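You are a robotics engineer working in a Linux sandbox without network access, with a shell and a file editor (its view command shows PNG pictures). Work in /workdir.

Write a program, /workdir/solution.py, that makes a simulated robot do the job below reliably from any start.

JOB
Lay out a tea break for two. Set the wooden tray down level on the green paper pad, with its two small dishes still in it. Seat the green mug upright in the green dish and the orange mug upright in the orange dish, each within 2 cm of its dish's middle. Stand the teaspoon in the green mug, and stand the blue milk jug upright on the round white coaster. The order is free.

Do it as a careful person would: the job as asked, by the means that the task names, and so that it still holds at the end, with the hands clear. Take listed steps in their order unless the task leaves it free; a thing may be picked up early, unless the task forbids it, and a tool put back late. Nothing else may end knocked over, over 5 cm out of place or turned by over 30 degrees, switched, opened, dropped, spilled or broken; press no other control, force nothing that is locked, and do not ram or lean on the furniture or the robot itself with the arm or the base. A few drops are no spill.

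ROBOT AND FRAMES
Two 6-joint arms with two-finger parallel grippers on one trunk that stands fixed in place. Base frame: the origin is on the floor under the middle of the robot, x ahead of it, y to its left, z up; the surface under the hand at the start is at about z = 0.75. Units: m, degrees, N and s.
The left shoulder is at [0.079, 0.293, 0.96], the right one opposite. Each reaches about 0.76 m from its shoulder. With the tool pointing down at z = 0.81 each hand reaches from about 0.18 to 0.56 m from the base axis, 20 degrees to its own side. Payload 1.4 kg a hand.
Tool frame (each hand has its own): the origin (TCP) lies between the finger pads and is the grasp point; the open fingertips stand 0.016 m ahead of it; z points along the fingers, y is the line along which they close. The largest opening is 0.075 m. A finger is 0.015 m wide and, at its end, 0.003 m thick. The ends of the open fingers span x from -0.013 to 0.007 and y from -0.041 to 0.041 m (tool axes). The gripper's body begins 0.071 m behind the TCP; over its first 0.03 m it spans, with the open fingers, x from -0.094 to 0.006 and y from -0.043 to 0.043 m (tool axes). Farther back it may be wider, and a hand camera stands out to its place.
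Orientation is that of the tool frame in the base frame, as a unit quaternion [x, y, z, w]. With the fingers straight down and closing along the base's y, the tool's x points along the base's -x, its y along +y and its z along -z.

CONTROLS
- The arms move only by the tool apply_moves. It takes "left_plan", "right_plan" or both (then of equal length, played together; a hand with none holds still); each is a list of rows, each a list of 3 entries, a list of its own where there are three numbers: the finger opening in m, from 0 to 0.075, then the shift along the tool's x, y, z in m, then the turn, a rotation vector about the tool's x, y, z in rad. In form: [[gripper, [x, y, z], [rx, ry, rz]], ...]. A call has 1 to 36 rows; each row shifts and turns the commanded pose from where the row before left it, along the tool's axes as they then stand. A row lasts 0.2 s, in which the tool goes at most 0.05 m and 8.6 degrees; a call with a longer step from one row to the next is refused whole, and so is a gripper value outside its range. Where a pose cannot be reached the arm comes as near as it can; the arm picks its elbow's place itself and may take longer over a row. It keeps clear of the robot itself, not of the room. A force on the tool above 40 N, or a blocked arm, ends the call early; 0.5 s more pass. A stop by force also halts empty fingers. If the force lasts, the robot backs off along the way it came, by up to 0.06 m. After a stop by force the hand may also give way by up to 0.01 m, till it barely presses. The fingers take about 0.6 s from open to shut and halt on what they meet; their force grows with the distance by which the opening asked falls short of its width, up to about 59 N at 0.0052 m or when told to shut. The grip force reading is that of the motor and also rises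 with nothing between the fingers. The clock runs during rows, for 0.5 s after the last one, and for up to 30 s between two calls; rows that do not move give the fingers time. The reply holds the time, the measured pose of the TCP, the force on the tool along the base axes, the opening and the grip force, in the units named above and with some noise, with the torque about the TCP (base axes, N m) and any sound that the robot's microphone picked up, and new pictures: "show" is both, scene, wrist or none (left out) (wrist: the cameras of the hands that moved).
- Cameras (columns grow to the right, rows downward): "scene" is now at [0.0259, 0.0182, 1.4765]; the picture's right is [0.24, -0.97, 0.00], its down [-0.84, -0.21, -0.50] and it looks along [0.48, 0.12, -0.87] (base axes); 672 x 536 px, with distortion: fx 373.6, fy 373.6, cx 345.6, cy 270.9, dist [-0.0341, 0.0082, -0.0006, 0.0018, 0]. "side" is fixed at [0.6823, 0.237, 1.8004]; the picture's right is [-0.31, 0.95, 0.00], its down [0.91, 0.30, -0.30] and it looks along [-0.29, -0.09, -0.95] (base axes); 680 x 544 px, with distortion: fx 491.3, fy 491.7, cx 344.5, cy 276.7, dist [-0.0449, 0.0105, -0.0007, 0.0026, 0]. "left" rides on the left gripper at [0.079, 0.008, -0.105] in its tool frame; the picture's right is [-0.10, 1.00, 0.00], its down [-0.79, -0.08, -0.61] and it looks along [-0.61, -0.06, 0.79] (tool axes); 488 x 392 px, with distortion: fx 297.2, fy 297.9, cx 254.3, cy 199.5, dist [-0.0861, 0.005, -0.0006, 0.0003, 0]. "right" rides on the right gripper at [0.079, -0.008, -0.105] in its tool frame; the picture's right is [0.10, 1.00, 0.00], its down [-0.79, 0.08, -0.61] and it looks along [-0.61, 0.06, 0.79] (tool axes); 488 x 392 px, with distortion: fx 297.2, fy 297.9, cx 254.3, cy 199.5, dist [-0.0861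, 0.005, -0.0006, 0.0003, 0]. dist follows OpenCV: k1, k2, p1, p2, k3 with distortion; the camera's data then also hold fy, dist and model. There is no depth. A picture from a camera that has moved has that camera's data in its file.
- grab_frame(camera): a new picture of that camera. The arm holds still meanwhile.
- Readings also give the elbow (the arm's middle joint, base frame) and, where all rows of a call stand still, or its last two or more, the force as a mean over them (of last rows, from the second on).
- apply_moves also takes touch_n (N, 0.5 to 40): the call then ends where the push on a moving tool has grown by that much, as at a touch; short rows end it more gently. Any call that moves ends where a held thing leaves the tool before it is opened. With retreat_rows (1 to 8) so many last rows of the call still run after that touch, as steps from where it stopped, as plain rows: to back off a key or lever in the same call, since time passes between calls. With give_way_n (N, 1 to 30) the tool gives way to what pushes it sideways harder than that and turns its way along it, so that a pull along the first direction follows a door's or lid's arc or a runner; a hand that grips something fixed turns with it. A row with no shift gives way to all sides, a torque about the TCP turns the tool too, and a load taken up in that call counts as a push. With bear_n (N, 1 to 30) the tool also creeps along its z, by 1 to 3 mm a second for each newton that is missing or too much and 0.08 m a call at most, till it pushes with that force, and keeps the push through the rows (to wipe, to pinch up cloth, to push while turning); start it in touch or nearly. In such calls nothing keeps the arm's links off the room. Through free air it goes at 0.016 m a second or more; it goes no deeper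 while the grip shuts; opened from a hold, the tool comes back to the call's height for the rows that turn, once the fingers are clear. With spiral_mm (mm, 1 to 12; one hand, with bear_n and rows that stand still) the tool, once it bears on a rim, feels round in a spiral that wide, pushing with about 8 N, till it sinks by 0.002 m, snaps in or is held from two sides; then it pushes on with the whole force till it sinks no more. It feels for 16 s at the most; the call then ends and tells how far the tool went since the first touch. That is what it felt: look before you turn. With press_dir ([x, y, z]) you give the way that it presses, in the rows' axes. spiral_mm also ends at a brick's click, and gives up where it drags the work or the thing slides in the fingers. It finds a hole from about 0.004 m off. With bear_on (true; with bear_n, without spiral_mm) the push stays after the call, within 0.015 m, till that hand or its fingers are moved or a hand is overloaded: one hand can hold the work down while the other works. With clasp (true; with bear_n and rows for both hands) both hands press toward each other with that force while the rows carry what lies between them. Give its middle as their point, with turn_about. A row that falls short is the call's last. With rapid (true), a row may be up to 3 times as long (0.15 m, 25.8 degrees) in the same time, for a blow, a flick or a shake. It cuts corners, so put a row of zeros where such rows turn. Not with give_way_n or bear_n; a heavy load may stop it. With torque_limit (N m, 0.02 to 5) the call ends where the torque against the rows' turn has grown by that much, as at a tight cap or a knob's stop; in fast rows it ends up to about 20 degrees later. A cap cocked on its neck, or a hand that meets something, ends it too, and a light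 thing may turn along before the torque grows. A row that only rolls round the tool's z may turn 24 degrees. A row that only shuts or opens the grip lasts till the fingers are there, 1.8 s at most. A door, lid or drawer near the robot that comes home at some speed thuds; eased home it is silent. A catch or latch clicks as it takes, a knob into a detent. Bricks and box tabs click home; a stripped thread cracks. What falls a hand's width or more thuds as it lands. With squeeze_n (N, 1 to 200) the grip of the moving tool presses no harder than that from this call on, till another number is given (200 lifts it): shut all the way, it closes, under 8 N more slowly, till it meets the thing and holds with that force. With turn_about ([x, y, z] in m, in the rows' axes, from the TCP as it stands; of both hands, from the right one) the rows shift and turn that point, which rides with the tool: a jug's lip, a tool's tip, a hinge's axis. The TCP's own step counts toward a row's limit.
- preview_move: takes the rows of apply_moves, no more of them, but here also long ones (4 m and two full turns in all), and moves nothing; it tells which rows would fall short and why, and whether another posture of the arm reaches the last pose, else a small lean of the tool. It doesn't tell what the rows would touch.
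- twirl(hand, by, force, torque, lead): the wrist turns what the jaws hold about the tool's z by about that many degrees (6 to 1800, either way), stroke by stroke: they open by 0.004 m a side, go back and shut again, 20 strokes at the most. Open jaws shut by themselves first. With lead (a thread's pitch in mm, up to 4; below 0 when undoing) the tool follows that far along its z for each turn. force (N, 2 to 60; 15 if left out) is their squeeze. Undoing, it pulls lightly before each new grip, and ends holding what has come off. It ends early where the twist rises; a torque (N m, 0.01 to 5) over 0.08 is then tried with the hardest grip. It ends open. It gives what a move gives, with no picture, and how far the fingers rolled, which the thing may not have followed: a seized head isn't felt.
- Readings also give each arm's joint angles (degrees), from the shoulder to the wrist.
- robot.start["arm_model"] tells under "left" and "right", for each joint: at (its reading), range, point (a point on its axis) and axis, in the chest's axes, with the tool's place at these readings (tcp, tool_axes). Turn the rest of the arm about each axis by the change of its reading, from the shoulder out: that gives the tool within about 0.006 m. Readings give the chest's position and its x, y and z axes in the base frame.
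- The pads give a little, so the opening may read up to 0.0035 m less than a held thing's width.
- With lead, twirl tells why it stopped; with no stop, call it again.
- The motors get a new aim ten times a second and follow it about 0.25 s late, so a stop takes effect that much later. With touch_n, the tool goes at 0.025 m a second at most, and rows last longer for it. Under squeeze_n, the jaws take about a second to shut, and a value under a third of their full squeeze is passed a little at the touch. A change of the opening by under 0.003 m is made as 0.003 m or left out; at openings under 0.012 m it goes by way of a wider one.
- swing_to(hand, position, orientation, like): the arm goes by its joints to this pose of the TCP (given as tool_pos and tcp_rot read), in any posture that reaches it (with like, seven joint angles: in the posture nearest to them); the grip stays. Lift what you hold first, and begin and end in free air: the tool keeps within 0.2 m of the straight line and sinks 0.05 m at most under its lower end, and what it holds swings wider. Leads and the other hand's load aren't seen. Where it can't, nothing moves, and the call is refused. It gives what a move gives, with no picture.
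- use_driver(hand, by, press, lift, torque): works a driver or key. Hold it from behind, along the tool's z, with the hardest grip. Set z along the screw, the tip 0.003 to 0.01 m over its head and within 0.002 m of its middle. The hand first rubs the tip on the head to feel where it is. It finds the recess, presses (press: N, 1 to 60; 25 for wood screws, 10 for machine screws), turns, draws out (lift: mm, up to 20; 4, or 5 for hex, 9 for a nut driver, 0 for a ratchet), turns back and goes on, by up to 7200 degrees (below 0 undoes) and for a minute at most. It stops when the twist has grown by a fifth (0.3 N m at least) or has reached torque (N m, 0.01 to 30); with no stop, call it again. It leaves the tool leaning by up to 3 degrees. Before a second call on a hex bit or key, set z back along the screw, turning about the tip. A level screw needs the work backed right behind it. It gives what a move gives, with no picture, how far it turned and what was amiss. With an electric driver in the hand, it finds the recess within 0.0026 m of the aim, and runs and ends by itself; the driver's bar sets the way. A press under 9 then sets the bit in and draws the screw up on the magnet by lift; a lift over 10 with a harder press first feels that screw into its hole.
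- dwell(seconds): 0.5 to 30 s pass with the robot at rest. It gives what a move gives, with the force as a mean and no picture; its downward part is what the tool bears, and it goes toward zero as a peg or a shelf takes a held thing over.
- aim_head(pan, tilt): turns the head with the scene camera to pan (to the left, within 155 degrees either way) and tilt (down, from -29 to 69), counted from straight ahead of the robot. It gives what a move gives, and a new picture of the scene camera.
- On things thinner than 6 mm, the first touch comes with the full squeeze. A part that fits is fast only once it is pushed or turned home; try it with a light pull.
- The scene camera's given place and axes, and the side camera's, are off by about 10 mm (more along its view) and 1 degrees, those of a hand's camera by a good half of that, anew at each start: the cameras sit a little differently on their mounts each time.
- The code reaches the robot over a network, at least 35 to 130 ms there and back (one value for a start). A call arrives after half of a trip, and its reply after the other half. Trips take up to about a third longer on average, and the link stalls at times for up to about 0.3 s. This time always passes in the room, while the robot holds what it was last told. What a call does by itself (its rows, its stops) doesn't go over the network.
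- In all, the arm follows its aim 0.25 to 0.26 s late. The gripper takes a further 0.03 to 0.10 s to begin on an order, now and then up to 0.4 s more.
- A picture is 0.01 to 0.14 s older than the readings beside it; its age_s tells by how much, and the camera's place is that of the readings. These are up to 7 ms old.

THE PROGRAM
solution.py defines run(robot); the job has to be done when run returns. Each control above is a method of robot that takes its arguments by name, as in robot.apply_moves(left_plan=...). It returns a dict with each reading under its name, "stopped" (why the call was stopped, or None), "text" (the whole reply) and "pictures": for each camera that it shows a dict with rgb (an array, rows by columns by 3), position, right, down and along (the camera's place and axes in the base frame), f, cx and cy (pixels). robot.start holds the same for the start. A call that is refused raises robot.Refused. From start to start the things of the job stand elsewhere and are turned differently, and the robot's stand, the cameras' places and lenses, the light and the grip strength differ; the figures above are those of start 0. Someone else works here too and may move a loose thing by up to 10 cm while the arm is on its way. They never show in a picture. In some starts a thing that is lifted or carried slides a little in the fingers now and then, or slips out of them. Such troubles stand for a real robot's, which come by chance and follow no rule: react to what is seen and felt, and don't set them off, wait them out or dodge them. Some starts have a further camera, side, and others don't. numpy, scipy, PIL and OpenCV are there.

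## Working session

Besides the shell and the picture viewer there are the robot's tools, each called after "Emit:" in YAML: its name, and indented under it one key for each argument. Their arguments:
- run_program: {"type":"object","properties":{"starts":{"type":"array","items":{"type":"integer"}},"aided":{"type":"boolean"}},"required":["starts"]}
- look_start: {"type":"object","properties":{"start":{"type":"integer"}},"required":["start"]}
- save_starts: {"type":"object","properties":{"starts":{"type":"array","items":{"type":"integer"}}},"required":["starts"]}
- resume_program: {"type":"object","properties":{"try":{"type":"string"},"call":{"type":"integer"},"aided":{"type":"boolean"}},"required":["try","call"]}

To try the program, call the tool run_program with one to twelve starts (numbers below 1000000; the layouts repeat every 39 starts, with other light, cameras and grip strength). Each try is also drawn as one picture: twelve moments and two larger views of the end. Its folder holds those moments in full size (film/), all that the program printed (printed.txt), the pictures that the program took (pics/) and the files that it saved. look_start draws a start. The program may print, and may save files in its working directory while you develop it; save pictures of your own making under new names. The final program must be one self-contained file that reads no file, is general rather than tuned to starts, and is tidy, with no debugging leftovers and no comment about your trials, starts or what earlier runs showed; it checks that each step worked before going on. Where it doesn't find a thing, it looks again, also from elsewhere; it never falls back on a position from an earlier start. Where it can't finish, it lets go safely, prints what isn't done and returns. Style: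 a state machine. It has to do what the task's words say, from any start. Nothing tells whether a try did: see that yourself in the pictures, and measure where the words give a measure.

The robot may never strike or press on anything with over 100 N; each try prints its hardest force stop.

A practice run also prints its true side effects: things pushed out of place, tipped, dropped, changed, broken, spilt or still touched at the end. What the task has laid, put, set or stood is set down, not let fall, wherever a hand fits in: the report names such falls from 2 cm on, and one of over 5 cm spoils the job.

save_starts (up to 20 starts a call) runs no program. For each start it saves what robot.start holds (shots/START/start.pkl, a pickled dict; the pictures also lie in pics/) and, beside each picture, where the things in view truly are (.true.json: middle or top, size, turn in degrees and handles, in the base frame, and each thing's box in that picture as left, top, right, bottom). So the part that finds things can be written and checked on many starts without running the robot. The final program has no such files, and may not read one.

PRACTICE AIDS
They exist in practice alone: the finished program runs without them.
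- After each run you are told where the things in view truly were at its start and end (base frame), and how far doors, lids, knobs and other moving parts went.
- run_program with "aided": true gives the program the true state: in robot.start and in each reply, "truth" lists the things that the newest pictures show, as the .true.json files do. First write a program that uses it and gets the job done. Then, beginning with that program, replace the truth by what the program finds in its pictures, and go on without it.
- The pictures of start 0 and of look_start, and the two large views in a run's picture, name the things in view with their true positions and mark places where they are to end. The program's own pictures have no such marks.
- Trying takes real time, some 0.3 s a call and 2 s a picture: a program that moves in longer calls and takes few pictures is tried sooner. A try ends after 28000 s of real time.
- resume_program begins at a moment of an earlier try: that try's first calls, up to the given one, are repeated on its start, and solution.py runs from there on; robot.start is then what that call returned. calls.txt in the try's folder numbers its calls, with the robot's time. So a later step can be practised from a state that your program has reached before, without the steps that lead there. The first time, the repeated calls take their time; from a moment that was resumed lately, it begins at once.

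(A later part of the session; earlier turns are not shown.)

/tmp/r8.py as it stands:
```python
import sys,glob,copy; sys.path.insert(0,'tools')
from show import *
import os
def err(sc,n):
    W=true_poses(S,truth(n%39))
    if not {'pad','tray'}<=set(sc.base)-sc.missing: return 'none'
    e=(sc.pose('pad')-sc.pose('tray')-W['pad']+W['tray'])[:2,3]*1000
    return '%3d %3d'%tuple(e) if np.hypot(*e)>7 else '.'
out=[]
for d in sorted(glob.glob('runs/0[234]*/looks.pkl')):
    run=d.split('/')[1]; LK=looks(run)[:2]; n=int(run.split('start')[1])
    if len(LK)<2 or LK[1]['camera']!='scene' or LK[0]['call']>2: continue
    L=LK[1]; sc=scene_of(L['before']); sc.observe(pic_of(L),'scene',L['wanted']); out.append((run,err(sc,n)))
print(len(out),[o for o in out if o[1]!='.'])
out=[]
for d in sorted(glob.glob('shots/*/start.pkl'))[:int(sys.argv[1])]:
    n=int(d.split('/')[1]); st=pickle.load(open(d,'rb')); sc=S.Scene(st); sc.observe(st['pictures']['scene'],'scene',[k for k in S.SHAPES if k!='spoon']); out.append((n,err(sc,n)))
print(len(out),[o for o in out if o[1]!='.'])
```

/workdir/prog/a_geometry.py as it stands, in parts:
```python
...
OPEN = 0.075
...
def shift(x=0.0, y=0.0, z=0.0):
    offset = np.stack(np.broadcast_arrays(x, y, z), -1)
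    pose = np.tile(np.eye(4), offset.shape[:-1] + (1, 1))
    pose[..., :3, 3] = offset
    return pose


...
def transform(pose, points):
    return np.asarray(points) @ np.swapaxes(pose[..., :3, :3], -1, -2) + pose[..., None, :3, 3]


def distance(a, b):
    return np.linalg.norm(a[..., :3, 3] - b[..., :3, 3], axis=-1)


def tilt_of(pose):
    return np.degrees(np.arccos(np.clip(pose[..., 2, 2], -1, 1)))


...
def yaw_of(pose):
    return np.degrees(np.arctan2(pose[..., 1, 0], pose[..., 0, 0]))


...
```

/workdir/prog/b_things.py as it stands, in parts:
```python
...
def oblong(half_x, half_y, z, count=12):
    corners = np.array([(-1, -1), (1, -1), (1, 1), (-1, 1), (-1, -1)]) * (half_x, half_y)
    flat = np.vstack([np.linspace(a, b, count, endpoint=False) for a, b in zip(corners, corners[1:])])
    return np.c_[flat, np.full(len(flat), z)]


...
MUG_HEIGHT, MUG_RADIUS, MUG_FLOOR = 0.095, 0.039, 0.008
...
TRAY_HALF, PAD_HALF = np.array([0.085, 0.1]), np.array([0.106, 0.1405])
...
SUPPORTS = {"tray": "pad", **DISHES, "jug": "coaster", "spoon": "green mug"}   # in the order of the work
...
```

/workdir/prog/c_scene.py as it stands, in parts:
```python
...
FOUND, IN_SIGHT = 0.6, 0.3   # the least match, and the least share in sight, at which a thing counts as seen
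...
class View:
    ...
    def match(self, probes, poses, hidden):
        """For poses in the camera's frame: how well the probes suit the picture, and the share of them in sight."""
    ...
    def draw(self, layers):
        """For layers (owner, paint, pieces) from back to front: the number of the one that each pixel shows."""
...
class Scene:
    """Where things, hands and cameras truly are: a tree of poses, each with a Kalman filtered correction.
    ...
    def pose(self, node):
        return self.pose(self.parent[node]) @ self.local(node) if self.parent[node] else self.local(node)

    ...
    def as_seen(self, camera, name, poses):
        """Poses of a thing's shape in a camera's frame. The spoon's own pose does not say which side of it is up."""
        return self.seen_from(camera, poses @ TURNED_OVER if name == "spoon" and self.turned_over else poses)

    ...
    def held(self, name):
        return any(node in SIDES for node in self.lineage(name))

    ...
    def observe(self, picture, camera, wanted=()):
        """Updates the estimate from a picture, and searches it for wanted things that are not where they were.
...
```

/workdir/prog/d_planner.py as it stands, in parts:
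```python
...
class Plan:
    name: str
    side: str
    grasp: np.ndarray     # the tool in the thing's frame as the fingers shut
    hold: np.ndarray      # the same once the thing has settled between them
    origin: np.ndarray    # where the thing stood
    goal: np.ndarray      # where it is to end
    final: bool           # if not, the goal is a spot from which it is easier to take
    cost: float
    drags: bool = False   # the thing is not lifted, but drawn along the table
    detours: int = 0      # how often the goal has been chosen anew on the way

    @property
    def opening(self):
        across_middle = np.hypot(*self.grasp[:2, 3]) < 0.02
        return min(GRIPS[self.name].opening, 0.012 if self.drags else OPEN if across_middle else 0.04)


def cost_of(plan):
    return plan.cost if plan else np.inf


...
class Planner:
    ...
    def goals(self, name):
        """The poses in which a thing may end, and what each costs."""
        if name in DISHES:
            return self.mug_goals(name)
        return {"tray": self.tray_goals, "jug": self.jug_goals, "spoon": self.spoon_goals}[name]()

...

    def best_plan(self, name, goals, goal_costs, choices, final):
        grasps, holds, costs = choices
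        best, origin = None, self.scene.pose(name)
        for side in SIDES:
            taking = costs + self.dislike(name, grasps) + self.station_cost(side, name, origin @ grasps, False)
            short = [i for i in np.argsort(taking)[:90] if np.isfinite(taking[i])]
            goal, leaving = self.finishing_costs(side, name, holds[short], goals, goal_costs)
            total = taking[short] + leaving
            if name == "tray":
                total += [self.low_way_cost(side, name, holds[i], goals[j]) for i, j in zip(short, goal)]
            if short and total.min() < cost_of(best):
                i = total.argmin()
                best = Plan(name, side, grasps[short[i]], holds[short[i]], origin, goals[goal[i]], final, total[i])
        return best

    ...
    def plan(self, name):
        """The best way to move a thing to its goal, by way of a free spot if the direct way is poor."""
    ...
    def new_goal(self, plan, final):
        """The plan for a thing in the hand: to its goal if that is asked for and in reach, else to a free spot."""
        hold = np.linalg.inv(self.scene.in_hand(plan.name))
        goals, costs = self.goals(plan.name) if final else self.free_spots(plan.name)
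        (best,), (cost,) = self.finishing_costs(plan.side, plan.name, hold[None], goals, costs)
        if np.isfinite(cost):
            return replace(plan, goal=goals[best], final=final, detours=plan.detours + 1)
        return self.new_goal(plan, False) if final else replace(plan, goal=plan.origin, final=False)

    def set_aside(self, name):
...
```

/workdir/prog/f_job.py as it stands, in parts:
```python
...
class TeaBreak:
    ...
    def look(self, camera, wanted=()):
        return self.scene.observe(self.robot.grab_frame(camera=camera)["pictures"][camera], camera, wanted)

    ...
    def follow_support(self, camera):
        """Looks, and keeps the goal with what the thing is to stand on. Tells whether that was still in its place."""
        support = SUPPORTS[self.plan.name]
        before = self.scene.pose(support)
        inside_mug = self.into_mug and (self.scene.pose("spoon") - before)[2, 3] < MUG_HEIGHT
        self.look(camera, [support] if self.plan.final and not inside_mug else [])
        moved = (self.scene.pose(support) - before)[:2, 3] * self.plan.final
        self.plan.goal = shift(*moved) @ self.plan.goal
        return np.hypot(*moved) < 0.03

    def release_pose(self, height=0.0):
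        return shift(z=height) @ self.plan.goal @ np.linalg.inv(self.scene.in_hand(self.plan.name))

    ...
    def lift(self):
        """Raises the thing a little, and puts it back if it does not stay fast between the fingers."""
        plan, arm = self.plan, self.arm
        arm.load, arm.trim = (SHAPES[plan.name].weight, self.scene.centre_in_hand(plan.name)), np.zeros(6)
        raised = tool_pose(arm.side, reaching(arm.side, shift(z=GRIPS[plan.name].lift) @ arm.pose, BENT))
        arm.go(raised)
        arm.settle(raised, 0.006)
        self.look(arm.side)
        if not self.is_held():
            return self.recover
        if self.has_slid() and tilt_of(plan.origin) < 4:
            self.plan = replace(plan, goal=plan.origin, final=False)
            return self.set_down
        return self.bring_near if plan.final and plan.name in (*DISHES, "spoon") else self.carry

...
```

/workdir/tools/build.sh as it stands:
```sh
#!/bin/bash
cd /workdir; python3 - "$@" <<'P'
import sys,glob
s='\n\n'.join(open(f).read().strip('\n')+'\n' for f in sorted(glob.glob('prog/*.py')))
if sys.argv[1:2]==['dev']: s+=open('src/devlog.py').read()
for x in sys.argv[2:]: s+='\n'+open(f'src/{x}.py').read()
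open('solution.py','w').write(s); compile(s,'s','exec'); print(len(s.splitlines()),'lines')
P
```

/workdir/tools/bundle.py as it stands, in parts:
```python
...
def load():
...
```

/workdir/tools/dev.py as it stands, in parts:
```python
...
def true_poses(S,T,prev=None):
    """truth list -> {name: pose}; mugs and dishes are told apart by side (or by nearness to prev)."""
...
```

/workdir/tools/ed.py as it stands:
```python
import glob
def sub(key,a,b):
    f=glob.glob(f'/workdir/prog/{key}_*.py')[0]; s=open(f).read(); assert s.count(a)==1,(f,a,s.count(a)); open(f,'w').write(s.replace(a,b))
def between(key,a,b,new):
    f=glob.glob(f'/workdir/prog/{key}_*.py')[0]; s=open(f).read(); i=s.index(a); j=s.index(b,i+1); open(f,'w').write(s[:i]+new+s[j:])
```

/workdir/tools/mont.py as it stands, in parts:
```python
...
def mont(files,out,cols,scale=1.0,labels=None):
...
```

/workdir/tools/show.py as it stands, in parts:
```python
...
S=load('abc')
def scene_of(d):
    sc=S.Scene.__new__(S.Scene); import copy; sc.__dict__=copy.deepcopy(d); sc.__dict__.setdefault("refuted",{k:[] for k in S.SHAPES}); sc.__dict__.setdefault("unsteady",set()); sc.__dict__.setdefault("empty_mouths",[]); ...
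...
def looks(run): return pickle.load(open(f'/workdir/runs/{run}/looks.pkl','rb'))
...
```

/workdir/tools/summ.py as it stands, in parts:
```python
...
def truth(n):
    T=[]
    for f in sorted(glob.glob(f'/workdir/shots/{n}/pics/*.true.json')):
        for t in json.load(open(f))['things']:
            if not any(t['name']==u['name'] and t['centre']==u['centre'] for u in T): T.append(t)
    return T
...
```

```bash
cd /workdir && cat > /tmp/r9.py <<'E'
import sys,glob,copy; sys.path.insert(0,'tools')
from show import *
def d(P): return None if P is None else (np.round(P[:3,3]*1000).astype(int).tolist(),round(S.yaw_of(P)))
_c=S.Scene.candidates
def c(s,view,camera,name,others):
    r=list(_c(s,view,camera,name,others))
    if name in('pad','tray'): print(' cand',name,[d(x) for x in r],others)
    return r
S.Scene.candidates=c
_o=S.Scene.outline_share
def o(s,view,camera,name,others):
    r=_o(s,view,camera,name,others)
    if name=='pad': print('   share',name,d(s.pose(name)),round(r,2))
    return r
S.Scene.outline_share=o
ims=[]
for n in (36,51,73):
    st=pickle.load(open(f'shots/{n}/start.pkl','rb')); sc=S.Scene(st); W=true_poses(S,truth(n)); print(n,d(W['pad']),d(W['tray']))
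    t0=time.time(); sc.observe(st['pictures']['scene'],'scene',[k for k in S.SHAPES if k!='spoon']); print(sc.missing,time.time()-t0)
    ims.append(draw(S,sc,st['pictures']['scene'],'scene',1))
mont(ims,'out/m1.png',3,1,['36','51','73'])
E
OMP_NUM_THREADS=1 python3 /tmp/r9.py
```

```text
36 ([460, -168, 750], 3) ([700, -149, 750], 0)
 cand tray [([650, -120, 750], 85), ([700, -130, 750], 25)] ['jug', 'green mug', 'green dish']
 cand pad [] ['jug', 'green mug', 'green dish', 'tray']
{'pad', 'spoon', 'orange dish', 'orange mug'} 7.27501106262207
51 ([355, -164, 750], 88) ([600, -162, 750], 0)
 cand tray [([590, -135, 750], 0)] ['jug', 'green mug', 'green dish']
 cand pad [([350, -200, 750], 2), ([390, -165, 750], 86)] ['jug', 'green mug', 'green dish', 'tray']
   share pad ([341, -201, 750], -3) 0.81
   share pad ([376, -167, 750], 87) 0.91
{'tray', 'spoon', 'orange dish', 'orange mug'} 7.121577501296997
73 ([291, -281, 750], -132) ([469, -450, 750], -45)
 cand tray [([485, -460, 750], -40)] ['jug', 'green mug', 'green dish']
 cand pad [([305, -290, 750], 50), ([305, -340, 750], -46), ([355, -335, 750], 46)] ['jug', 'green mug', 'green dish', 'tray']
   share pad ([301, -287, 750], 49) 0.89
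   share pad ([305, -336, 750], -41) 0.47
   share pad ([353, -333, 750], 49) 0.54
{'spoon', 'orange dish', 'orange mug'} 6.82839822769165
```

View /workdir/out/m1.png

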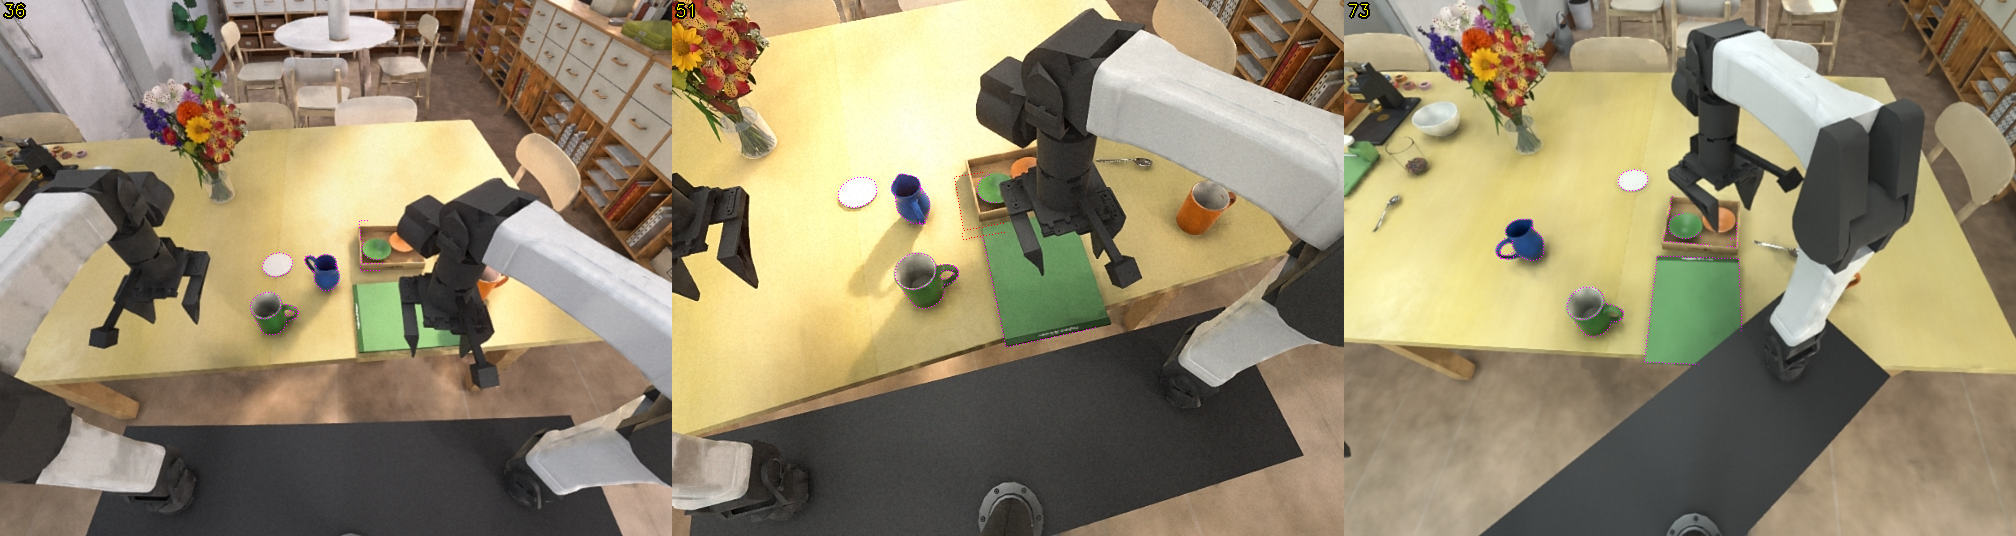

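```bash
cd /workdir && cat > /tmp/e6.py <<'E'
import sys; sys.path.insert(0,'tools')
from ed import *
between('c','''        if name == "pad" and "tray" in others:   # it is more''','''    def toppled_candidates''','''        picks = []
        if name == "pad" and "tray" in others:   # it is more likely to end at the tray than to go on under it
            rims = transform(np.linalg.inv(poses) @ self.pose("tray"), oblong(*TRAY_HALF - 0.005, 0))
            picks.extend(poses[(abs(rims[..., :2]) > PAD_HALF).any(2).all(1)][:1])
        for _ in range(3):
            if len(poses):
                picks.append(poses[0])
                poses = poses[distance(poses, poses[0]) > 0.05]
        for pose in picks:
            score, share = view.match(shape.probes, self.as_seen(camera, name, pose[None]), hidden)
            if score[0] > FOUND and share[0] > shape.findable:
                yield pose

''')
E
python3 /tmp/e6.py; grep -n "def candidates" -A28 prog/c_scene.py; OMP_NUM_THREADS=1 timeout 550 python3 /tmp/r8.py 0
```

```text
518:    def candidates(self, view, camera, name, others):
519-        """A few poses at which the colours suit a standing thing best."""
520-        if name == "tray" and camera in SIDES and not set(DISHES.values()) & set(others):
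521-            return
522-        shape = SHAPES[name]
523-        hidden, poses = self.hidden_from(view, camera, name, others), self.likely_spots(camera, name, others)
524-        if name != "tray" and len(shape.yaws) > 1:   # the first probe is round, and narrows the places down
525-            poses = poses[view.ranking(shape.probes[:1], self.as_seen(camera, name, poses), hidden)[:300]]
526-        poses = (poses[:, None] @ turn("z", np.array(shape.yaws))).reshape(-1, 4, 4)
527-        poses = poses[view.ranking(shape.probes, self.as_seen(camera, name, poses), hidden)]
528-        picks = []
529-        if name == "pad" and "tray" in others:   # it is more likely to end at the tray than to go on under it
530-            rims = transform(np.linalg.inv(poses) @ self.pose("tray"), oblong(*TRAY_HALF - 0.005, 0))
531-            picks.extend(poses[(abs(rims[..., :2]) > PAD_HALF).any(2).all(1)][:1])
532-        for _ in range(3):
533-            if len(poses):
534-                picks.append(poses[0])
535-                poses = poses[distance(poses, poses[0]) > 0.05]
536-        for pose in picks:
537-            score, share = view.match(shape.probes, self.as_seen(camera, name, pose[None]), hidden)
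538-            if score[0] > FOUND and share[0] > shape.findable:
539-                yield pose
540-
541-    def toppled_candidates(self, view, camera, name, others):
542-        """For each of several ways to lean or lie, the pose in which a vessel covers the most of its paint."""
543-        wall = self.paint_gain(view, camera, name, others)
544-        ends = [(view.maps[paint] - 0.3) * (wall != 0) if name in DISHES else wall for paint in MUG_ENDS]
545-        spots = self.likely_spots(camera, name, others)[::3]
546-        if not len(spots):
42 []
0 []
```

```bash
cd /workdir && for r in 1125 1134; do echo == $r; grep -A14 "^set_down.*green mug" runs/043_start$r/notes.txt | head -22 | cut -c1-110 | tr '\n' ';' | sed 's/;  L/ L/g' | tr ';' '\n'; done; echo; head -12 runs/043_start1126/notes.txt | cut -c1-120; grep -B3 -A1 "STOPPED" runs/043_start1132/notes.txt | cut -c1-130
```

```text
== 1125
set_down c53 t132 green mug r [480 -85 894] gap6.5 L25ri  L26ri 
let_go c58 t141 green mug r [479 -83 863] gap6.5 off[1 0 0] L27ri 
survey c62 t147  L28sc 
approach c64 t153 green mug r [ 250 -520 1019] gap26.2 cost0.4 tilt10 L29ri  L30ri 
grasp c68 t161 green mug r [ 474 -155  904] gap40.3 off[ -1   3 -42   0   0   1] L31ri 
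lift c71 t167 green mug r [ 482 -159  863] gap6.5 off[0 0 0 0 0 0] L32ri 
bring_near c73 t170 green mug r [ 481 -160  892] gap6.5
--
set_down c78 t176 green mug r [ 465 -158  897] gap6.5 L36ri  L37ri 
let_go c83 t183 green mug r [ 466 -157  862] gap6.5 off[1 0 0] L38ri 
survey c87 t189 
== 1134
set_down c62 t171 green mug l [466  75 895] gap6.7 L27le 
let_go c65 t177 green mug l [466  76 863] gap6.7 off[0 0 1] L28le 
survey c69 t184  L29sc 
approach c71 t190 green mug l [ 247  519 1021] gap26.7 cost0.5 tilt10 L30le  L31le  L32le 
grasp c77 t201 green mug l [448  76 903] gap39.8 off[ -1   1 -40   0   0   0] L33le  L34le 
lift c82 t209 green mug l [453  75 863] gap6.5 off[0 0 0 0 0 0] L35le 
--
set_down c89 t219 green mug l [451  82 898] gap6.5 L39le 
let_go c92 t224 green mug l [452  83 863] gap6.5 off[0 0 1] L40le 
survey c96 t232  L41sc 

begin c0 t0 
  L0sc MISSING ['orange mug']
survey c1 t0 
  L1sc MISSING ['orange mug', 'spoon']
search c4 t19 
  L2si MISSING []
calibrate c5 t19 tray r [ 249 -518 1019] gap75.0
  L3ri 
approach c7 t40 tray r [ 311 -398 1008] gap75.0 cost2.9 tilt15
  L4ri 
  L5ri 
grasp c11 t54 tray r [ 510 -521  818] gap30.2 off[  0  -2 -41   0   0   0]
grasp c12 t58 tray l [563  60 809] gap30.2 off[ -1   1 -40  -1   0   0]
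  L5le 
lift c16 t73 tray l [562  39 776] gap5.6 off[0 0 0 0 0 0]
   STOPPED 17 stopped in row 11 (left hand): the held thing left the tool; the comma
recover c17 t76 tray l [571  37 827] gap0.0
--
grasp c31 t129 tray l [556  69 810] gap30.0 off[ -2  -1 -39  -1   0   0]
  L9le 
lift c35 t144 tray l [558  47 777] gap5.6 off[0 0 0 0 0 0]
   STOPPED 36 stopped in row 10 (left hand): the held thing left the tool; the comma
recover c36 t147 tray l [572  43 830] gap0.0
```

```bash
cd /workdir && cat > /tmp/r10.py <<'E'
import sys; sys.path.insert(0,'tools')
from show import *
for run,rng in (('043_start1125',range(20,40)),('043_start1134',range(22,42))):
    LK=looks(run); print(run)
    for i in rng:
        sc=scene_of(LK[i]['after']); P=sc.pose('green mug'); D=sc.pose('green dish')
        print(i,LK[i]['camera'][:2],'held' if sc.held('green mug') else '',np.round(P[:3,3]*1000).astype(int),round(S.yaw_of(P)),round(S.tilt_of(P)),'dish',np.round(D[:2,3]*1000).astype(int),'rel',np.round((P-D)[:2,3]*1000).astype(int),end=' | ' if i%2 else '\n')
E
OMP_NUM_THREADS=1 python3 /tmp/r10.py;  OMP_NUM_THREADS=1 python3 tools/show.py 043_start1125 25 26 27 28 043_start1134 26 27 28 29
```

```text
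043_start1125
20 ri held [402  86 780] -89 1 dish [ 473 -124] rel [-71 210]
21 ri held [483   3 787] -174 1 dish [ 470 -124] rel [ 12 127] | 22 sc held [ 483 -117  811] -175 0 dish [ 473 -124] rel [11  8]
23 ri held [ 483 -116  810] -175 1 dish [ 472 -125] rel [10  9] | 24 ri held [ 485 -120  812] -175 0 dish [ 473 -125] rel [13  5]
25 ri held [ 486 -118  798] -176 1 dish [ 472 -124] rel [14  6] | 26 ri held [ 484 -118  791] -175 0 dish [ 472 -124] rel [12  5]
27 ri  [ 486 -118  781] -176 1 dish [ 472 -125] rel [14  6] | 28 sc  [ 487 -118  781] -176 1 dish [ 473 -125] rel [13  7]
29 ri  [ 486 -119  781] -179 1 dish [ 473 -125] rel [13  6] | 30 ri  [ 486 -120  781] -177 1 dish [ 472 -126] rel [14  6]
31 ri  [ 485 -121  781] -176 1 dish [ 472 -126] rel [14  5] | 32 ri held [ 484 -123  810] -179 1 dish [ 472 -126] rel [12  3]
33 sc held [ 478 -128  808] 165 1 dish [ 472 -126] rel [ 6 -2] | 34 ri held [ 478 -128  808] 165 1 dish [ 472 -126] rel [ 6 -2]
35 ri held [ 479 -124  815] 165 0 dish [ 472 -126] rel [7 2] | 36 ri held [ 480 -124  795] 165 1 dish [ 472 -126] rel [8 1]
37 ri held [ 477 -125  792] 165 0 dish [ 472 -126] rel [5 1] | 38 ri  [ 480 -125  780] 165 0 dish [ 472 -126] rel [8 2]
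39 sc  [ 481 -124  781] 165 0 dish [ 473 -126] rel [8 2] | 043_start1134
22 le held [501 373 781] -89 1 dish [452  43] rel [ 49 330]
23 le held [488 202 784] 178 1 dish [448  46] rel [ 40 157] | 24 sc held [465  44 815] 177 0 dish [450  44] rel [15 -1]
25 le held [465  47 814] 177 1 dish [450  44] rel [15  3] | 26 le held [469  40 813] 177 0 dish [450  44] rel [19 -4]
27 le held [466  42 791] 176 0 dish [451  45] rel [16 -3] | 28 le  [468  40 781] 177 0 dish [450  45] rel [18 -5]
29 sc  [469  40 781] 177 0 dish [451  45] rel [18 -5] | 30 le  [468  41 781] 177 1 dish [450  45] rel [18 -4]
31 le  [468  41 781] 177 1 dish [450  46] rel [18 -4] | 32 le  [468  41 781] 178 1 dish [451  46] rel [18 -4]
33 le  [468  41 781] 178 0 dish [451  45] rel [17 -5] | 34 le  [467  40 781] 178 0 dish [450  45] rel [17 -5]
35 le held [463  44 810] 179 1 dish [450  44] rel [13  0] | 36 sc held [453  50 813] 164 1 dish [450  45] rel [3 5]
37 le held [453  50 812] 163 1 dish [450  45] rel [3 5] | 38 le held [457  46 816] 163 0 dish [450  45] rel [7 1]
39 le held [457  46 794] 163 0 dish [451  46] rel [7 0] | 40 le  [457  47 781] 164 0 dish [450  46] rel [7 1]
41 sc  [458  47 781] 164 0 dish [451  46] rel [7 1] | 
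```

```bash
cd /workdir && cat > /tmp/e7.py <<'E'
import sys; sys.path.insert(0,'tools')
from ed import *
sub('d','''    final: bool           # if not, the goal is a spot from which it is easier to take
''','''    anchor: np.ndarray    # the pose of its support that the goal is based on; None if the goal is a spot on the way
''')
sub('d','''    @property
    def opening(self):
        across''','''    @property
    def final(self):
        return self.anchor is not None

    @property
    def opening(self):
        across''')
sub('d','''        best, origin = None, self.scene.pose(name)
''','''        best, origin, anchor = None, self.scene.pose(name), self.anchor(name, final)
''')
sub('d','''goals[goal[i]], final, total[i])''','''goals[goal[i]], anchor, total[i])''')
sub('d','''    def best_plan(self, name, goals, goal_costs, choices, final):
''','''    def anchor(self, name, final):
        return self.scene.pose(SUPPORTS[name]) if final else None

    def best_plan(self, name, goals, goal_costs, choices, final):
''')
sub('d','''            return replace(plan, goal=goals[best], final=final, detours=plan.detours + 1)
        return self.new_goal(plan, False) if final else replace(plan, goal=plan.origin, final=False)
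''','''            return replace(plan, goal=goals[best], anchor=self.anchor(plan.name, final), detours=plan.detours + 1)
        return self.new_goal(plan, False) if final else plan.undone()
''')
sub('d','''else OPEN if across_middle else 0.04)
''','''else OPEN if across_middle else 0.04)

    def undone(self):
        """The plan that puts the thing back where it stood."""
        return replace(self, goal=self.origin, anchor=None)
''')
sub('f','''            self.plan = replace(plan, goal=plan.origin, final=False)
''','''            self.plan = plan.undone()
''')
between('f','''        support = SUPPORTS[self.plan.name]
        before =''','''    def release_pose''','''        plan, support = self.plan, SUPPORTS[self.plan.name]
        inside_mug = self.into_mug and (self.scene.pose("spoon") - plan.anchor)[2, 3] < MUG_HEIGHT
        self.look(camera, [support] if plan.final and not inside_mug else [])
        if not plan.final:
            return True
        moved = (self.scene.pose(support) - plan.anchor)[:2, 3]
        plan.goal, plan.anchor = shift(*moved) @ plan.goal, self.scene.pose(support)
        return np.hypot(*moved) < 0.03

''')
E
python3 /tmp/e7.py; grep -n "final" prog/*.py src/*.py | cut -c1-170; awk 'length>120' prog/*.py; OMP_NUM_THREADS=1 python3 tools/testplan.py 5; tools/build.sh dev
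```

```text
prog/d_planner.py:44:    def final(self):
prog/d_planner.py:145:    """The grasps that will do for a thing's final move; the spoon only goes into the mug if it is held by its end."""
prog/d_planner.py:325:    def anchor(self, name, final):
prog/d_planner.py:326:        return self.scene.pose(SUPPORTS[name]) if final else None
prog/d_planner.py:328:    def best_plan(self, name, goals, goal_costs, choices, final):
prog/d_planner.py:330:        best, origin, anchor = None, self.scene.pose(name), self.anchor(name, final)
prog/d_planner.py:394:    def new_goal(self, plan, final):
prog/d_planner.py:397:        goals, costs = self.goals(plan.name) if final else self.free_spots(plan.name)
prog/d_planner.py:400:            return replace(plan, goal=goals[best], anchor=self.anchor(plan.name, final), detours=plan.detours + 1)
prog/d_planner.py:401:        return self.new_goal(plan, False) if final else plan.undone()
prog/f_job.py:35:        return self.plan.name == "spoon" and self.plan.final
prog/f_job.py:95:        self.look(camera, [support] if plan.final and not inside_mug else [])
prog/f_job.py:96:        if not plan.final:
prog/f_job.py:245:        return self.bring_near if plan.final and plan.name in (*DISHES, "spoon") else self.carry
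prog/f_job.py:269:        if not plan.final or unmoved and in_reach and self.line_up(height, 0.008):
src/devlog.py:57:            a=s.arm; x='%s%s %s %s gap%.1f'%(s.plan.name,'' if s.plan.final else '*',a.side[0],np.round(a.pose[:3,3]*1000).astype(int),a.gap*1000)
src/devlog.py:72:    finally:
src/drop.py:6:    if carried in DISHES and s.plan.final and carried not in DROPPED:
src/e1.py:32:    finally: x.save()
src/e2.py:31:    finally: x.save()
src/shove.py:4:    if s.plan.name=='orange mug' and s.plan.final and not DONE:
5 ora* r 0.8 0/0>0 @[  5 -37] | tra r 4.5 40/0>40 @[-40 -97] | gre l 0.3 0/0>0 | ora r 0.4 10/0>10 | jug l 0.9 70/0>70 | spo* r 1.9 40/0>40 | spo r 0.6 0/0>85 5s
2191 lines
```

Emit:
run_program:
  starts: [1124,1135,1136,1137,1138,1139,1140,1141,1142,1143,1144,1145]

```text
start 1124: the program ran to its end; ended at 300 s after 134 calls; force stops 0; side effects: none; picture: runs/044_start1124/film.png
truly, at the start (base frame, m): finished work tray middle [0.5, -0.09, 0.765], turned -90.0 degrees; paper pad middle [0.273, -0.08, 0.753], turned -90.0 degrees; mug middle [0.269, 0.147, 0.797], turned -90.0 degrees; clay trinket dish middle [0.485, -0.046, 0.764], turned -90.0 degrees; mug middle [0.308, -0.257, 0.797], turned -90.0 degrees; clay trinket dish middle [0.515, -0.134, 0.764], turned -90.0 degrees; teaspoon middle [0.507, -0.391, 0.757], turned -78.0 degrees; milk jug middle [0.38, 0.358, 0.8], turned 110.0 degrees; coaster blank middle [0.66, 0.204, 0.752], turned -81.0 degrees
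truly, at the end (base frame, m): finished work tray middle [0.291, -0.081, 0.772], turned -89.0 degrees; paper pad middle [0.271, -0.08, 0.753], turned -90.0 degrees; mug middle [0.281, -0.026, 0.827], turned 66.0 degrees; clay trinket dish middle [0.276, -0.038, 0.771], turned -89.0 degrees; mug middle [0.302, -0.136, 0.827], turned -134.0 degrees; clay trinket dish middle [0.307, -0.125, 0.771], turned -89.0 degrees; teaspoon middle [0.269, -0.024, 0.849], turned -86.0 degrees; milk jug middle [0.645, 0.208, 0.805], turned 163.0 degrees; coaster blank middle [0.66, 0.204, 0.752], turned -81.0 degrees; bead spoon middle [0.46, 0.798, 0.757], turned 2.0 degrees
tries {'tray': 1, 'green mug': 1, 'orange mug': 1, 'jug': 1, 'spoon': 1} stops 0 t 299.8

start 1135: the program ran to its end; ended at 347 s after 154 calls; force stops 0; side effects: none; picture: runs/044_start1135/film.png
truly, at the start (base frame, m): finished work tray middle [0.6, -0.166, 0.765], turned -90.0 degrees; paper pad middle [0.351, -0.187, 0.753], turned 3.0 degrees; mug middle [0.426, 0.071, 0.797], turned -90.0 degrees; clay trinket dish middle [0.585, -0.122, 0.764], turned -90.0 degrees; mug middle [0.316, -0.523, 0.797], turned -90.0 degrees; clay trinket dish middle [0.615, -0.21, 0.764], turned -90.0 degrees; teaspoon middle [0.554, -0.324, 0.757], turned 4.0 degrees; milk jug middle [0.436, 0.26, 0.8], turned -118.0 degrees; coaster blank middle [0.715, 0.141, 0.752], turned -18.0 degrees
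truly, at the end (base frame, m): finished work tray middle [0.359, -0.187, 0.772], turned -85.0 degrees; paper pad middle [0.351, -0.187, 0.753], turned 4.0 degrees; mug middle [0.33, -0.134, 0.827], turned 131.0 degrees; clay trinket dish middle [0.34, -0.144, 0.771], turned -85.0 degrees; mug middle [0.391, -0.234, 0.827], turned -7.0 degrees; clay trinket dish middle [0.377, -0.229, 0.771], turned -86.0 degrees; teaspoon middle [0.364, -0.155, 0.852], turned 164.0 degrees; milk jug middle [0.7, 0.142, 0.805], turned 175.0 degrees; coaster blank middle [0.715, 0.141, 0.752], turned -18.0 degrees
tries {'tray': 1, 'green mug': 2, 'orange mug': 1, 'jug': 1, 'spoon': 1} stops 0 t 347.4

start 1136: the program ran to its end; ended at 410 s after 193 calls; force stops 0; side effects: none; picture: runs/044_start1136/film.png
truly, at the start (base frame, m): finished work tray middle [0.684, 0.0, 0.765], turned -90.0 degrees; paper pad middle [0.457, 0.01, 0.753], turned -90.0 degrees; mug middle [0.348, 0.198, 0.797], turned -90.0 degrees; clay trinket dish middle [0.669, 0.044, 0.764], turned -90.0 degrees; mug middle [0.52, -0.17, 0.797], turned -90.0 degrees; clay trinket dish middle [0.699, -0.044, 0.764], turned -90.0 degrees; teaspoon middle [0.666, -0.306, 0.757], turned 178.0 degrees; milk jug middle [0.471, 0.364, 0.8], turned 41.0 degrees; coaster blank middle [0.776, 0.414, 0.752], turned 2.0 degrees
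truly, at the end (base frame, m): finished work tray middle [0.456, 0.012, 0.772], turned -90.0 degrees; paper pad middle [0.457, 0.01, 0.753], turned -90.0 degrees; mug middle [0.451, 0.071, 0.827], turned 49.0 degrees; clay trinket dish middle [0.442, 0.055, 0.771], turned -90.0 degrees; mug middle [0.483, -0.039, 0.827], turned -29.0 degrees; clay trinket dish middle [0.47, -0.032, 0.771], turned -90.0 degrees; teaspoon middle [0.457, 0.059, 0.849], turned -164.0 degrees; milk jug middle [0.8, 0.414, 0.805], turned 0.0 degrees; coaster blank middle [0.776, 0.414, 0.752], turned 2.0 degrees
tries {'tray': 2, 'green mug': 1, 'orange mug': 1, 'jug': 1, 'spoon': 2} stops 0 t 409.5

start 1137: the program ran to its end; ended at 353 s after 165 calls; force stops 0; side effects: none; picture: runs/044_start1137/film.png
truly, at the start (base frame, m): finished work tray middle [0.65, 0.168, 0.765], turned -90.0 degrees; paper pad middle [0.391, 0.205, 0.753], turned 99.0 degrees; mug middle [0.385, 0.43, 0.797], turned -90.0 degrees; clay trinket dish middle [0.635, 0.212, 0.764], turned -90.0 degrees; mug middle [0.357, -0.102, 0.797], turned -90.0 degrees; clay trinket dish middle [0.665, 0.124, 0.764], turned -90.0 degrees; teaspoon middle [0.613, -0.16, 0.757], turned 156.0 degrees; milk jug middle [0.563, 0.556, 0.8], turned 82.0 degrees; coaster blank middle [0.759, 0.425, 0.752], turned -82.0 degrees
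truly, at the end (base frame, m): finished work tray middle [0.389, 0.203, 0.772], turned -82.0 degrees; paper pad middle [0.391, 0.205, 0.753], turned 99.0 degrees; mug middle [0.354, 0.248, 0.827], turned 176.0 degrees; clay trinket dish middle [0.367, 0.244, 0.771], turned -82.0 degrees; mug middle [0.423, 0.158, 0.827], turned -10.0 degrees; clay trinket dish middle [0.411, 0.163, 0.771], turned -81.0 degrees; teaspoon middle [0.388, 0.26, 0.85], turned -144.0 degrees; milk jug middle [0.774, 0.434, 0.805], turned 31.0 degrees; coaster blank middle [0.759, 0.425, 0.752], turned -82.0 degrees
tries {'tray': 1, 'green mug': 1, 'orange mug': 1, 'jug': 1, 'spoon': 2} stops 0 t 353.3

start 1138: the program ran to its end; ended at 351 s after 163 calls; force stops 0; side effects: none; picture: runs/044_start1138/film.png
truly, at the start (base frame, m): finished work tray middle [0.68, 0.0, 0.765], turned -90.0 degrees; paper pad middle [0.442, -0.001, 0.753], turned 176.0 degrees; mug middle [0.487, 0.342, 0.797], turned -90.0 degrees; clay trinket dish middle [0.665, 0.044, 0.764], turned -90.0 degrees; mug middle [0.488, -0.258, 0.797], turned -90.0 degrees; clay trinket dish middle [0.695, -0.044, 0.764], turned -90.0 degrees; teaspoon middle [0.644, -0.222, 0.757], turned -164.0 degrees; milk jug middle [0.616, 0.314, 0.8], turned 87.0 degrees; coaster blank middle [0.78, 0.267, 0.752], turned -24.0 degrees
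truly, at the end (base frame, m): finished work tray middle [0.445, 0.002, 0.772], turned -94.0 degrees; paper pad middle [0.442, -0.001, 0.753], turned 176.0 degrees; mug middle [0.422, 0.048, 0.827], turned 180.0 degrees; clay trinket dish middle [0.433, 0.048, 0.771], turned -94.0 degrees; mug middle [0.47, -0.05, 0.827], turned -27.0 degrees; clay trinket dish middle [0.457, -0.042, 0.771], turned -94.0 degrees; teaspoon middle [0.462, 0.055, 0.852], turned -168.0 degrees; milk jug middle [0.789, 0.275, 0.805], turned 26.0 degrees; coaster blank middle [0.78, 0.267, 0.752], turned -24.0 degrees
tries {'tray': 1, 'green mug': 1, 'orange mug': 1, 'jug': 1, 'spoon': 2} stops 0 t 350.6

start 1139: the program ran to its end; ended at 355 s after 162 calls; force stops 0; side effects: none; picture: runs/044_start1139/film.png
truly, at the start (base frame, m): finished work tray middle [0.6, 0.071, 0.765], turned -90.0 degrees; paper pad middle [0.353, 0.073, 0.753], turned 163.0 degrees; mug middle [0.457, 0.328, 0.797], turned -90.0 degrees; clay trinket dish middle [0.585, 0.115, 0.764], turned -90.0 degrees; mug middle [0.443, -0.318, 0.797], turned -90.0 degrees; clay trinket dish middle [0.615, 0.027, 0.764], turned -90.0 degrees; teaspoon middle [0.615, -0.263, 0.757], turned -117.0 degrees; milk jug middle [0.489, 0.532, 0.8], turned 67.0 degrees; coaster blank middle [0.7, 0.247, 0.752], turned 83.0 degrees
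truly, at the end (base frame, m): finished work tray middle [0.354, 0.073, 0.772], turned -107.0 degrees; paper pad middle [0.353, 0.073, 0.753], turned 163.0 degrees; mug middle [0.358, 0.132, 0.827], turned 60.0 degrees; clay trinket dish middle [0.351, 0.121, 0.771], turned -108.0 degrees; mug middle [0.366, 0.02, 0.827], turned -26.0 degrees; clay trinket dish middle [0.354, 0.027, 0.771], turned -107.0 degrees; teaspoon middle [0.365, 0.129, 0.85], turned -131.0 degrees; milk jug middle [0.726, 0.254, 0.805], turned 18.0 degrees; coaster blank middle [0.7, 0.247, 0.752], turned 83.0 degrees
tries {'tray': 1, 'green mug': 1, 'orange mug': 1, 'jug': 1, 'spoon': 2} stops 0 t 354.5

start 1140: the program ran to its end; ended at 316 s after 151 calls; force stops 0; side effects: none; picture: runs/044_start1140/film.png
truly, at the start (base frame, m): finished work tray middle [0.508, -0.412, 0.765], turned -135.0 degrees; paper pad middle [0.354, -0.244, 0.753], turned -135.0 degrees; mug middle [0.506, -0.008, 0.797], turned -135.0 degrees; clay trinket dish middle [0.528, -0.37, 0.764], turned -135.0 degrees; mug middle [0.233, -0.378, 0.797], turned -135.0 degrees; clay trinket dish middle [0.487, -0.453, 0.764], turned -135.0 degrees; teaspoon middle [0.254, -0.549, 0.757], turned 54.0 degrees; milk jug middle [0.641, -0.155, 0.8], turned -1.0 degrees; coaster blank middle [0.793, -0.353, 0.752], turned -160.0 degrees
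truly, at the end (base frame, m): finished work tray middle [0.353, -0.244, 0.772], turned -134.0 degrees; paper pad middle [0.352, -0.242, 0.753], turned -135.0 degrees; mug middle [0.368, -0.191, 0.827], turned 134.0 degrees; clay trinket dish middle [0.373, -0.202, 0.771], turned -134.0 degrees; mug middle [0.323, -0.288, 0.827], turned 166.0 degrees; clay trinket dish middle [0.334, -0.286, 0.771], turned -134.0 degrees; teaspoon middle [0.399, -0.214, 0.85], turned 162.0 degrees; milk jug middle [0.818, -0.348, 0.805], turned 6.0 degrees; coaster blank middle [0.793, -0.353, 0.752], turned -160.0 degrees
tries {'tray': 1, 'green mug': 1, 'orange mug': 1, 'jug': 1, 'spoon': 2} stops 0 t 315.9

start 1141: the program ran to its end; ended at 301 s after 138 calls; force stops 0; side effects: none; picture: runs/044_start1141/film.png
truly, at the start (base frame, m): finished work tray middle [0.72, -0.05, 0.765], turned -90.0 degrees; paper pad middle [0.399, -0.057, 0.753], turned 22.0 degrees; mug middle [0.495, 0.339, 0.797], turned -90.0 degrees; clay trinket dish middle [0.705, -0.006, 0.764], turned -90.0 degrees; mug middle [0.438, -0.331, 0.797], turned -90.0 degrees; clay trinket dish middle [0.735, -0.094, 0.764], turned -90.0 degrees; teaspoon middle [0.642, -0.398, 0.757], turned -48.0 degrees; milk jug middle [0.668, 0.386, 0.8], turned 57.0 degrees; coaster blank middle [0.626, 0.201, 0.752], turned 70.0 degrees
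truly, at the end (base frame, m): finished work tray middle [0.398, -0.054, 0.772], turned -67.0 degrees; paper pad middle [0.399, -0.057, 0.753], turned 22.0 degrees; mug middle [0.354, -0.019, 0.827], turned -170.0 degrees; clay trinket dish middle [0.366, -0.02, 0.771], turned -67.0 degrees; mug middle [0.442, -0.093, 0.827], turned -12.0 degrees; clay trinket dish middle [0.429, -0.089, 0.771], turned -67.0 degrees; teaspoon middle [0.398, -0.024, 0.854], turned 170.0 degrees; milk jug middle [0.648, 0.203, 0.805], turned 9.0 degrees; coaster blank middle [0.626, 0.201, 0.752], turned 70.0 degrees
tries {'tray': 1, 'green mug': 1, 'orange mug': 1, 'jug': 1, 'spoon': 1} stops 0 t 300.5

start 1142: the program ran to its end; ended at 444 s after 200 calls; force stops 0; side effects: none; picture: runs/044_start1142/film.png
truly, at the start (base frame, m): finished work tray middle [0.55, 0.292, 0.765], turned -90.0 degrees; paper pad middle [0.323, 0.302, 0.753], turned -90.0 degrees; mug middle [0.2, 0.562, 0.797], turned -90.0 degrees; clay trinket dish middle [0.535, 0.336, 0.764], turned -90.0 degrees; mug middle [0.262, 0.125, 0.797], turned -90.0 degrees; clay trinket dish middle [0.565, 0.248, 0.764], turned -90.0 degrees; teaspoon middle [0.619, 0.014, 0.757], turned -154.0 degrees; milk jug middle [0.462, 0.552, 0.8], turned 124.0 degrees; coaster blank middle [0.663, 0.456, 0.752], turned 5.0 degrees
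truly, at the end (base frame, m): finished work tray middle [0.324, 0.303, 0.772], turned -90.0 degrees; paper pad middle [0.323, 0.302, 0.753], turned -90.0 degrees; mug middle [0.312, 0.359, 0.827], turned 69.0 degrees; clay trinket dish middle [0.308, 0.347, 0.771], turned -90.0 degrees; mug middle [0.34, 0.244, 0.827], turned -96.0 degrees; clay trinket dish middle [0.339, 0.259, 0.771], turned -90.0 degrees; teaspoon middle [0.312, 0.362, 0.85], turned -119.0 degrees; milk jug middle [0.683, 0.468, 0.805], turned 36.0 degrees; coaster blank middle [0.663, 0.456, 0.752], turned 5.0 degrees
tries {'tray': 1, 'green mug': 1, 'orange mug': 1, 'jug': 1, 'spoon': 4} stops 0 t 444.4

start 1143: the program ran to its end; ended at 578 s after 273 calls; force stops 0; side effects: none; picture: runs/044_start1143/film.png
truly, at the start (base frame, m): finished work tray middle [0.6, -0.162, 0.765], turned -90.0 degrees; paper pad middle [0.355, -0.164, 0.753], turned 88.0 degrees; mug middle [0.373, 0.062, 0.797], turned -90.0 degrees; clay trinket dish middle [0.585, -0.118, 0.764], turned -90.0 degrees; mug middle [0.396, -0.552, 0.797], turned -90.0 degrees; clay trinket dish middle [0.615, -0.206, 0.764], turned -90.0 degrees; teaspoon middle [0.602, -0.447, 0.757], turned -111.0 degrees; milk jug middle [0.555, 0.069, 0.8], turned -166.0 degrees; coaster blank middle [0.673, 0.205, 0.752], turned 124.0 degrees
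truly, at the end (base frame, m): finished work tray middle [0.354, -0.163, 0.772], turned -91.0 degrees; paper pad middle [0.355, -0.164, 0.753], turned 88.0 degrees; mug middle [0.329, -0.113, 0.827], turned 169.0 degrees; clay trinket dish middle [0.34, -0.119, 0.771], turned -91.0 degrees; mug middle [0.38, -0.213, 0.827], turned -18.0 degrees; clay trinket dish middle [0.368, -0.207, 0.771], turned -91.0 degrees; teaspoon middle [0.354, -0.097, 0.851], turned -100.0 degrees; milk jug middle [0.658, 0.204, 0.805], turned 180.0 degrees; coaster blank middle [0.673, 0.205, 0.752], turned 124.0 degrees
tries {'tray': 1, 'green mug': 1, 'orange mug': 1, 'jug': 1, 'spoon': 7} stops 1 t 577.8

start 1144: the program ran to its end; ended at 361 s after 165 calls; force stops 0; side effects: none; picture: runs/044_start1144/film.png
truly, at the start (base frame, m): finished work tray middle [0.65, 0.06, 0.765], turned -90.0 degrees; paper pad middle [0.433, 0.023, 0.753], turned -1.0 degrees; mug middle [0.394, 0.429, 0.797], turned -90.0 degrees; clay trinket dish middle [0.635, 0.104, 0.764], turned -90.0 degrees; mug middle [0.36, -0.261, 0.797], turned -90.0 degrees; clay trinket dish middle [0.665, 0.016, 0.764], turned -90.0 degrees; teaspoon middle [0.671, -0.221, 0.757], turned 142.0 degrees; milk jug middle [0.551, 0.296, 0.8], turned 0.0 degrees; coaster blank middle [0.649, 0.445, 0.752], turned -163.0 degrees
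truly, at the end (base frame, m): finished work tray middle [0.433, 0.021, 0.772], turned -91.0 degrees; paper pad middle [0.433, 0.023, 0.753], turned -1.0 degrees; mug middle [0.411, 0.073, 0.827], turned 144.0 degrees; clay trinket dish middle [0.419, 0.066, 0.771], turned -91.0 degrees; mug middle [0.461, -0.029, 0.827], turned -24.0 degrees; clay trinket dish middle [0.448, -0.023, 0.771], turned -91.0 degrees; teaspoon middle [0.445, 0.07, 0.85], turned -163.0 degrees; milk jug middle [0.668, 0.453, 0.805], turned 25.0 degrees; coaster blank middle [0.649, 0.445, 0.752], turned -163.0 degrees
tries {'tray': 1, 'green mug': 1, 'orange mug': 1, 'jug': 1, 'spoon': 2} stops 0 t 360.6

start 1145: the program ran to its end; ended at 332 s after 150 calls; force stops 0; side effects: none; picture: runs/044_start1145/film.png
truly, at the start (base frame, m): finished work tray middle [0.685, -0.1, 0.765], turned -90.0 degrees; paper pad middle [0.36, -0.066, 0.753], turned 103.0 degrees; mug middle [0.373, 0.153, 0.797], turned -90.0 degrees; clay trinket dish middle [0.67, -0.056, 0.764], turned -90.0 degrees; mug middle [0.498, -0.279, 0.797], turned -90.0 degrees; clay trinket dish middle [0.7, -0.144, 0.764], turned -90.0 degrees; teaspoon middle [0.643, -0.405, 0.757], turned -11.0 degrees; milk jug middle [0.593, 0.294, 0.8], turned 107.0 degrees; coaster blank middle [0.749, 0.267, 0.752], turned -6.0 degrees
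truly, at the end (base frame, m): finished work tray middle [0.358, -0.064, 0.772], turned -75.0 degrees; paper pad middle [0.36, -0.066, 0.753], turned 103.0 degrees; mug middle [0.32, -0.025, 0.827], turned -175.0 degrees; clay trinket dish middle [0.333, -0.025, 0.771], turned -75.0 degrees; mug middle [0.398, -0.105, 0.827], turned -8.0 degrees; clay trinket dish middle [0.383, -0.102, 0.771], turned -75.0 degrees; teaspoon middle [0.357, -0.032, 0.85], turned 154.0 degrees; milk jug middle [0.734, 0.269, 0.805], turned 167.0 degrees; coaster blank middle [0.749, 0.267, 0.752], turned -6.0 degrees
tries {'tray': 1, 'green mug': 1, 'orange mug': 1, 'jug': 1, 'spoon': 1} stops 0 t 331.6
```

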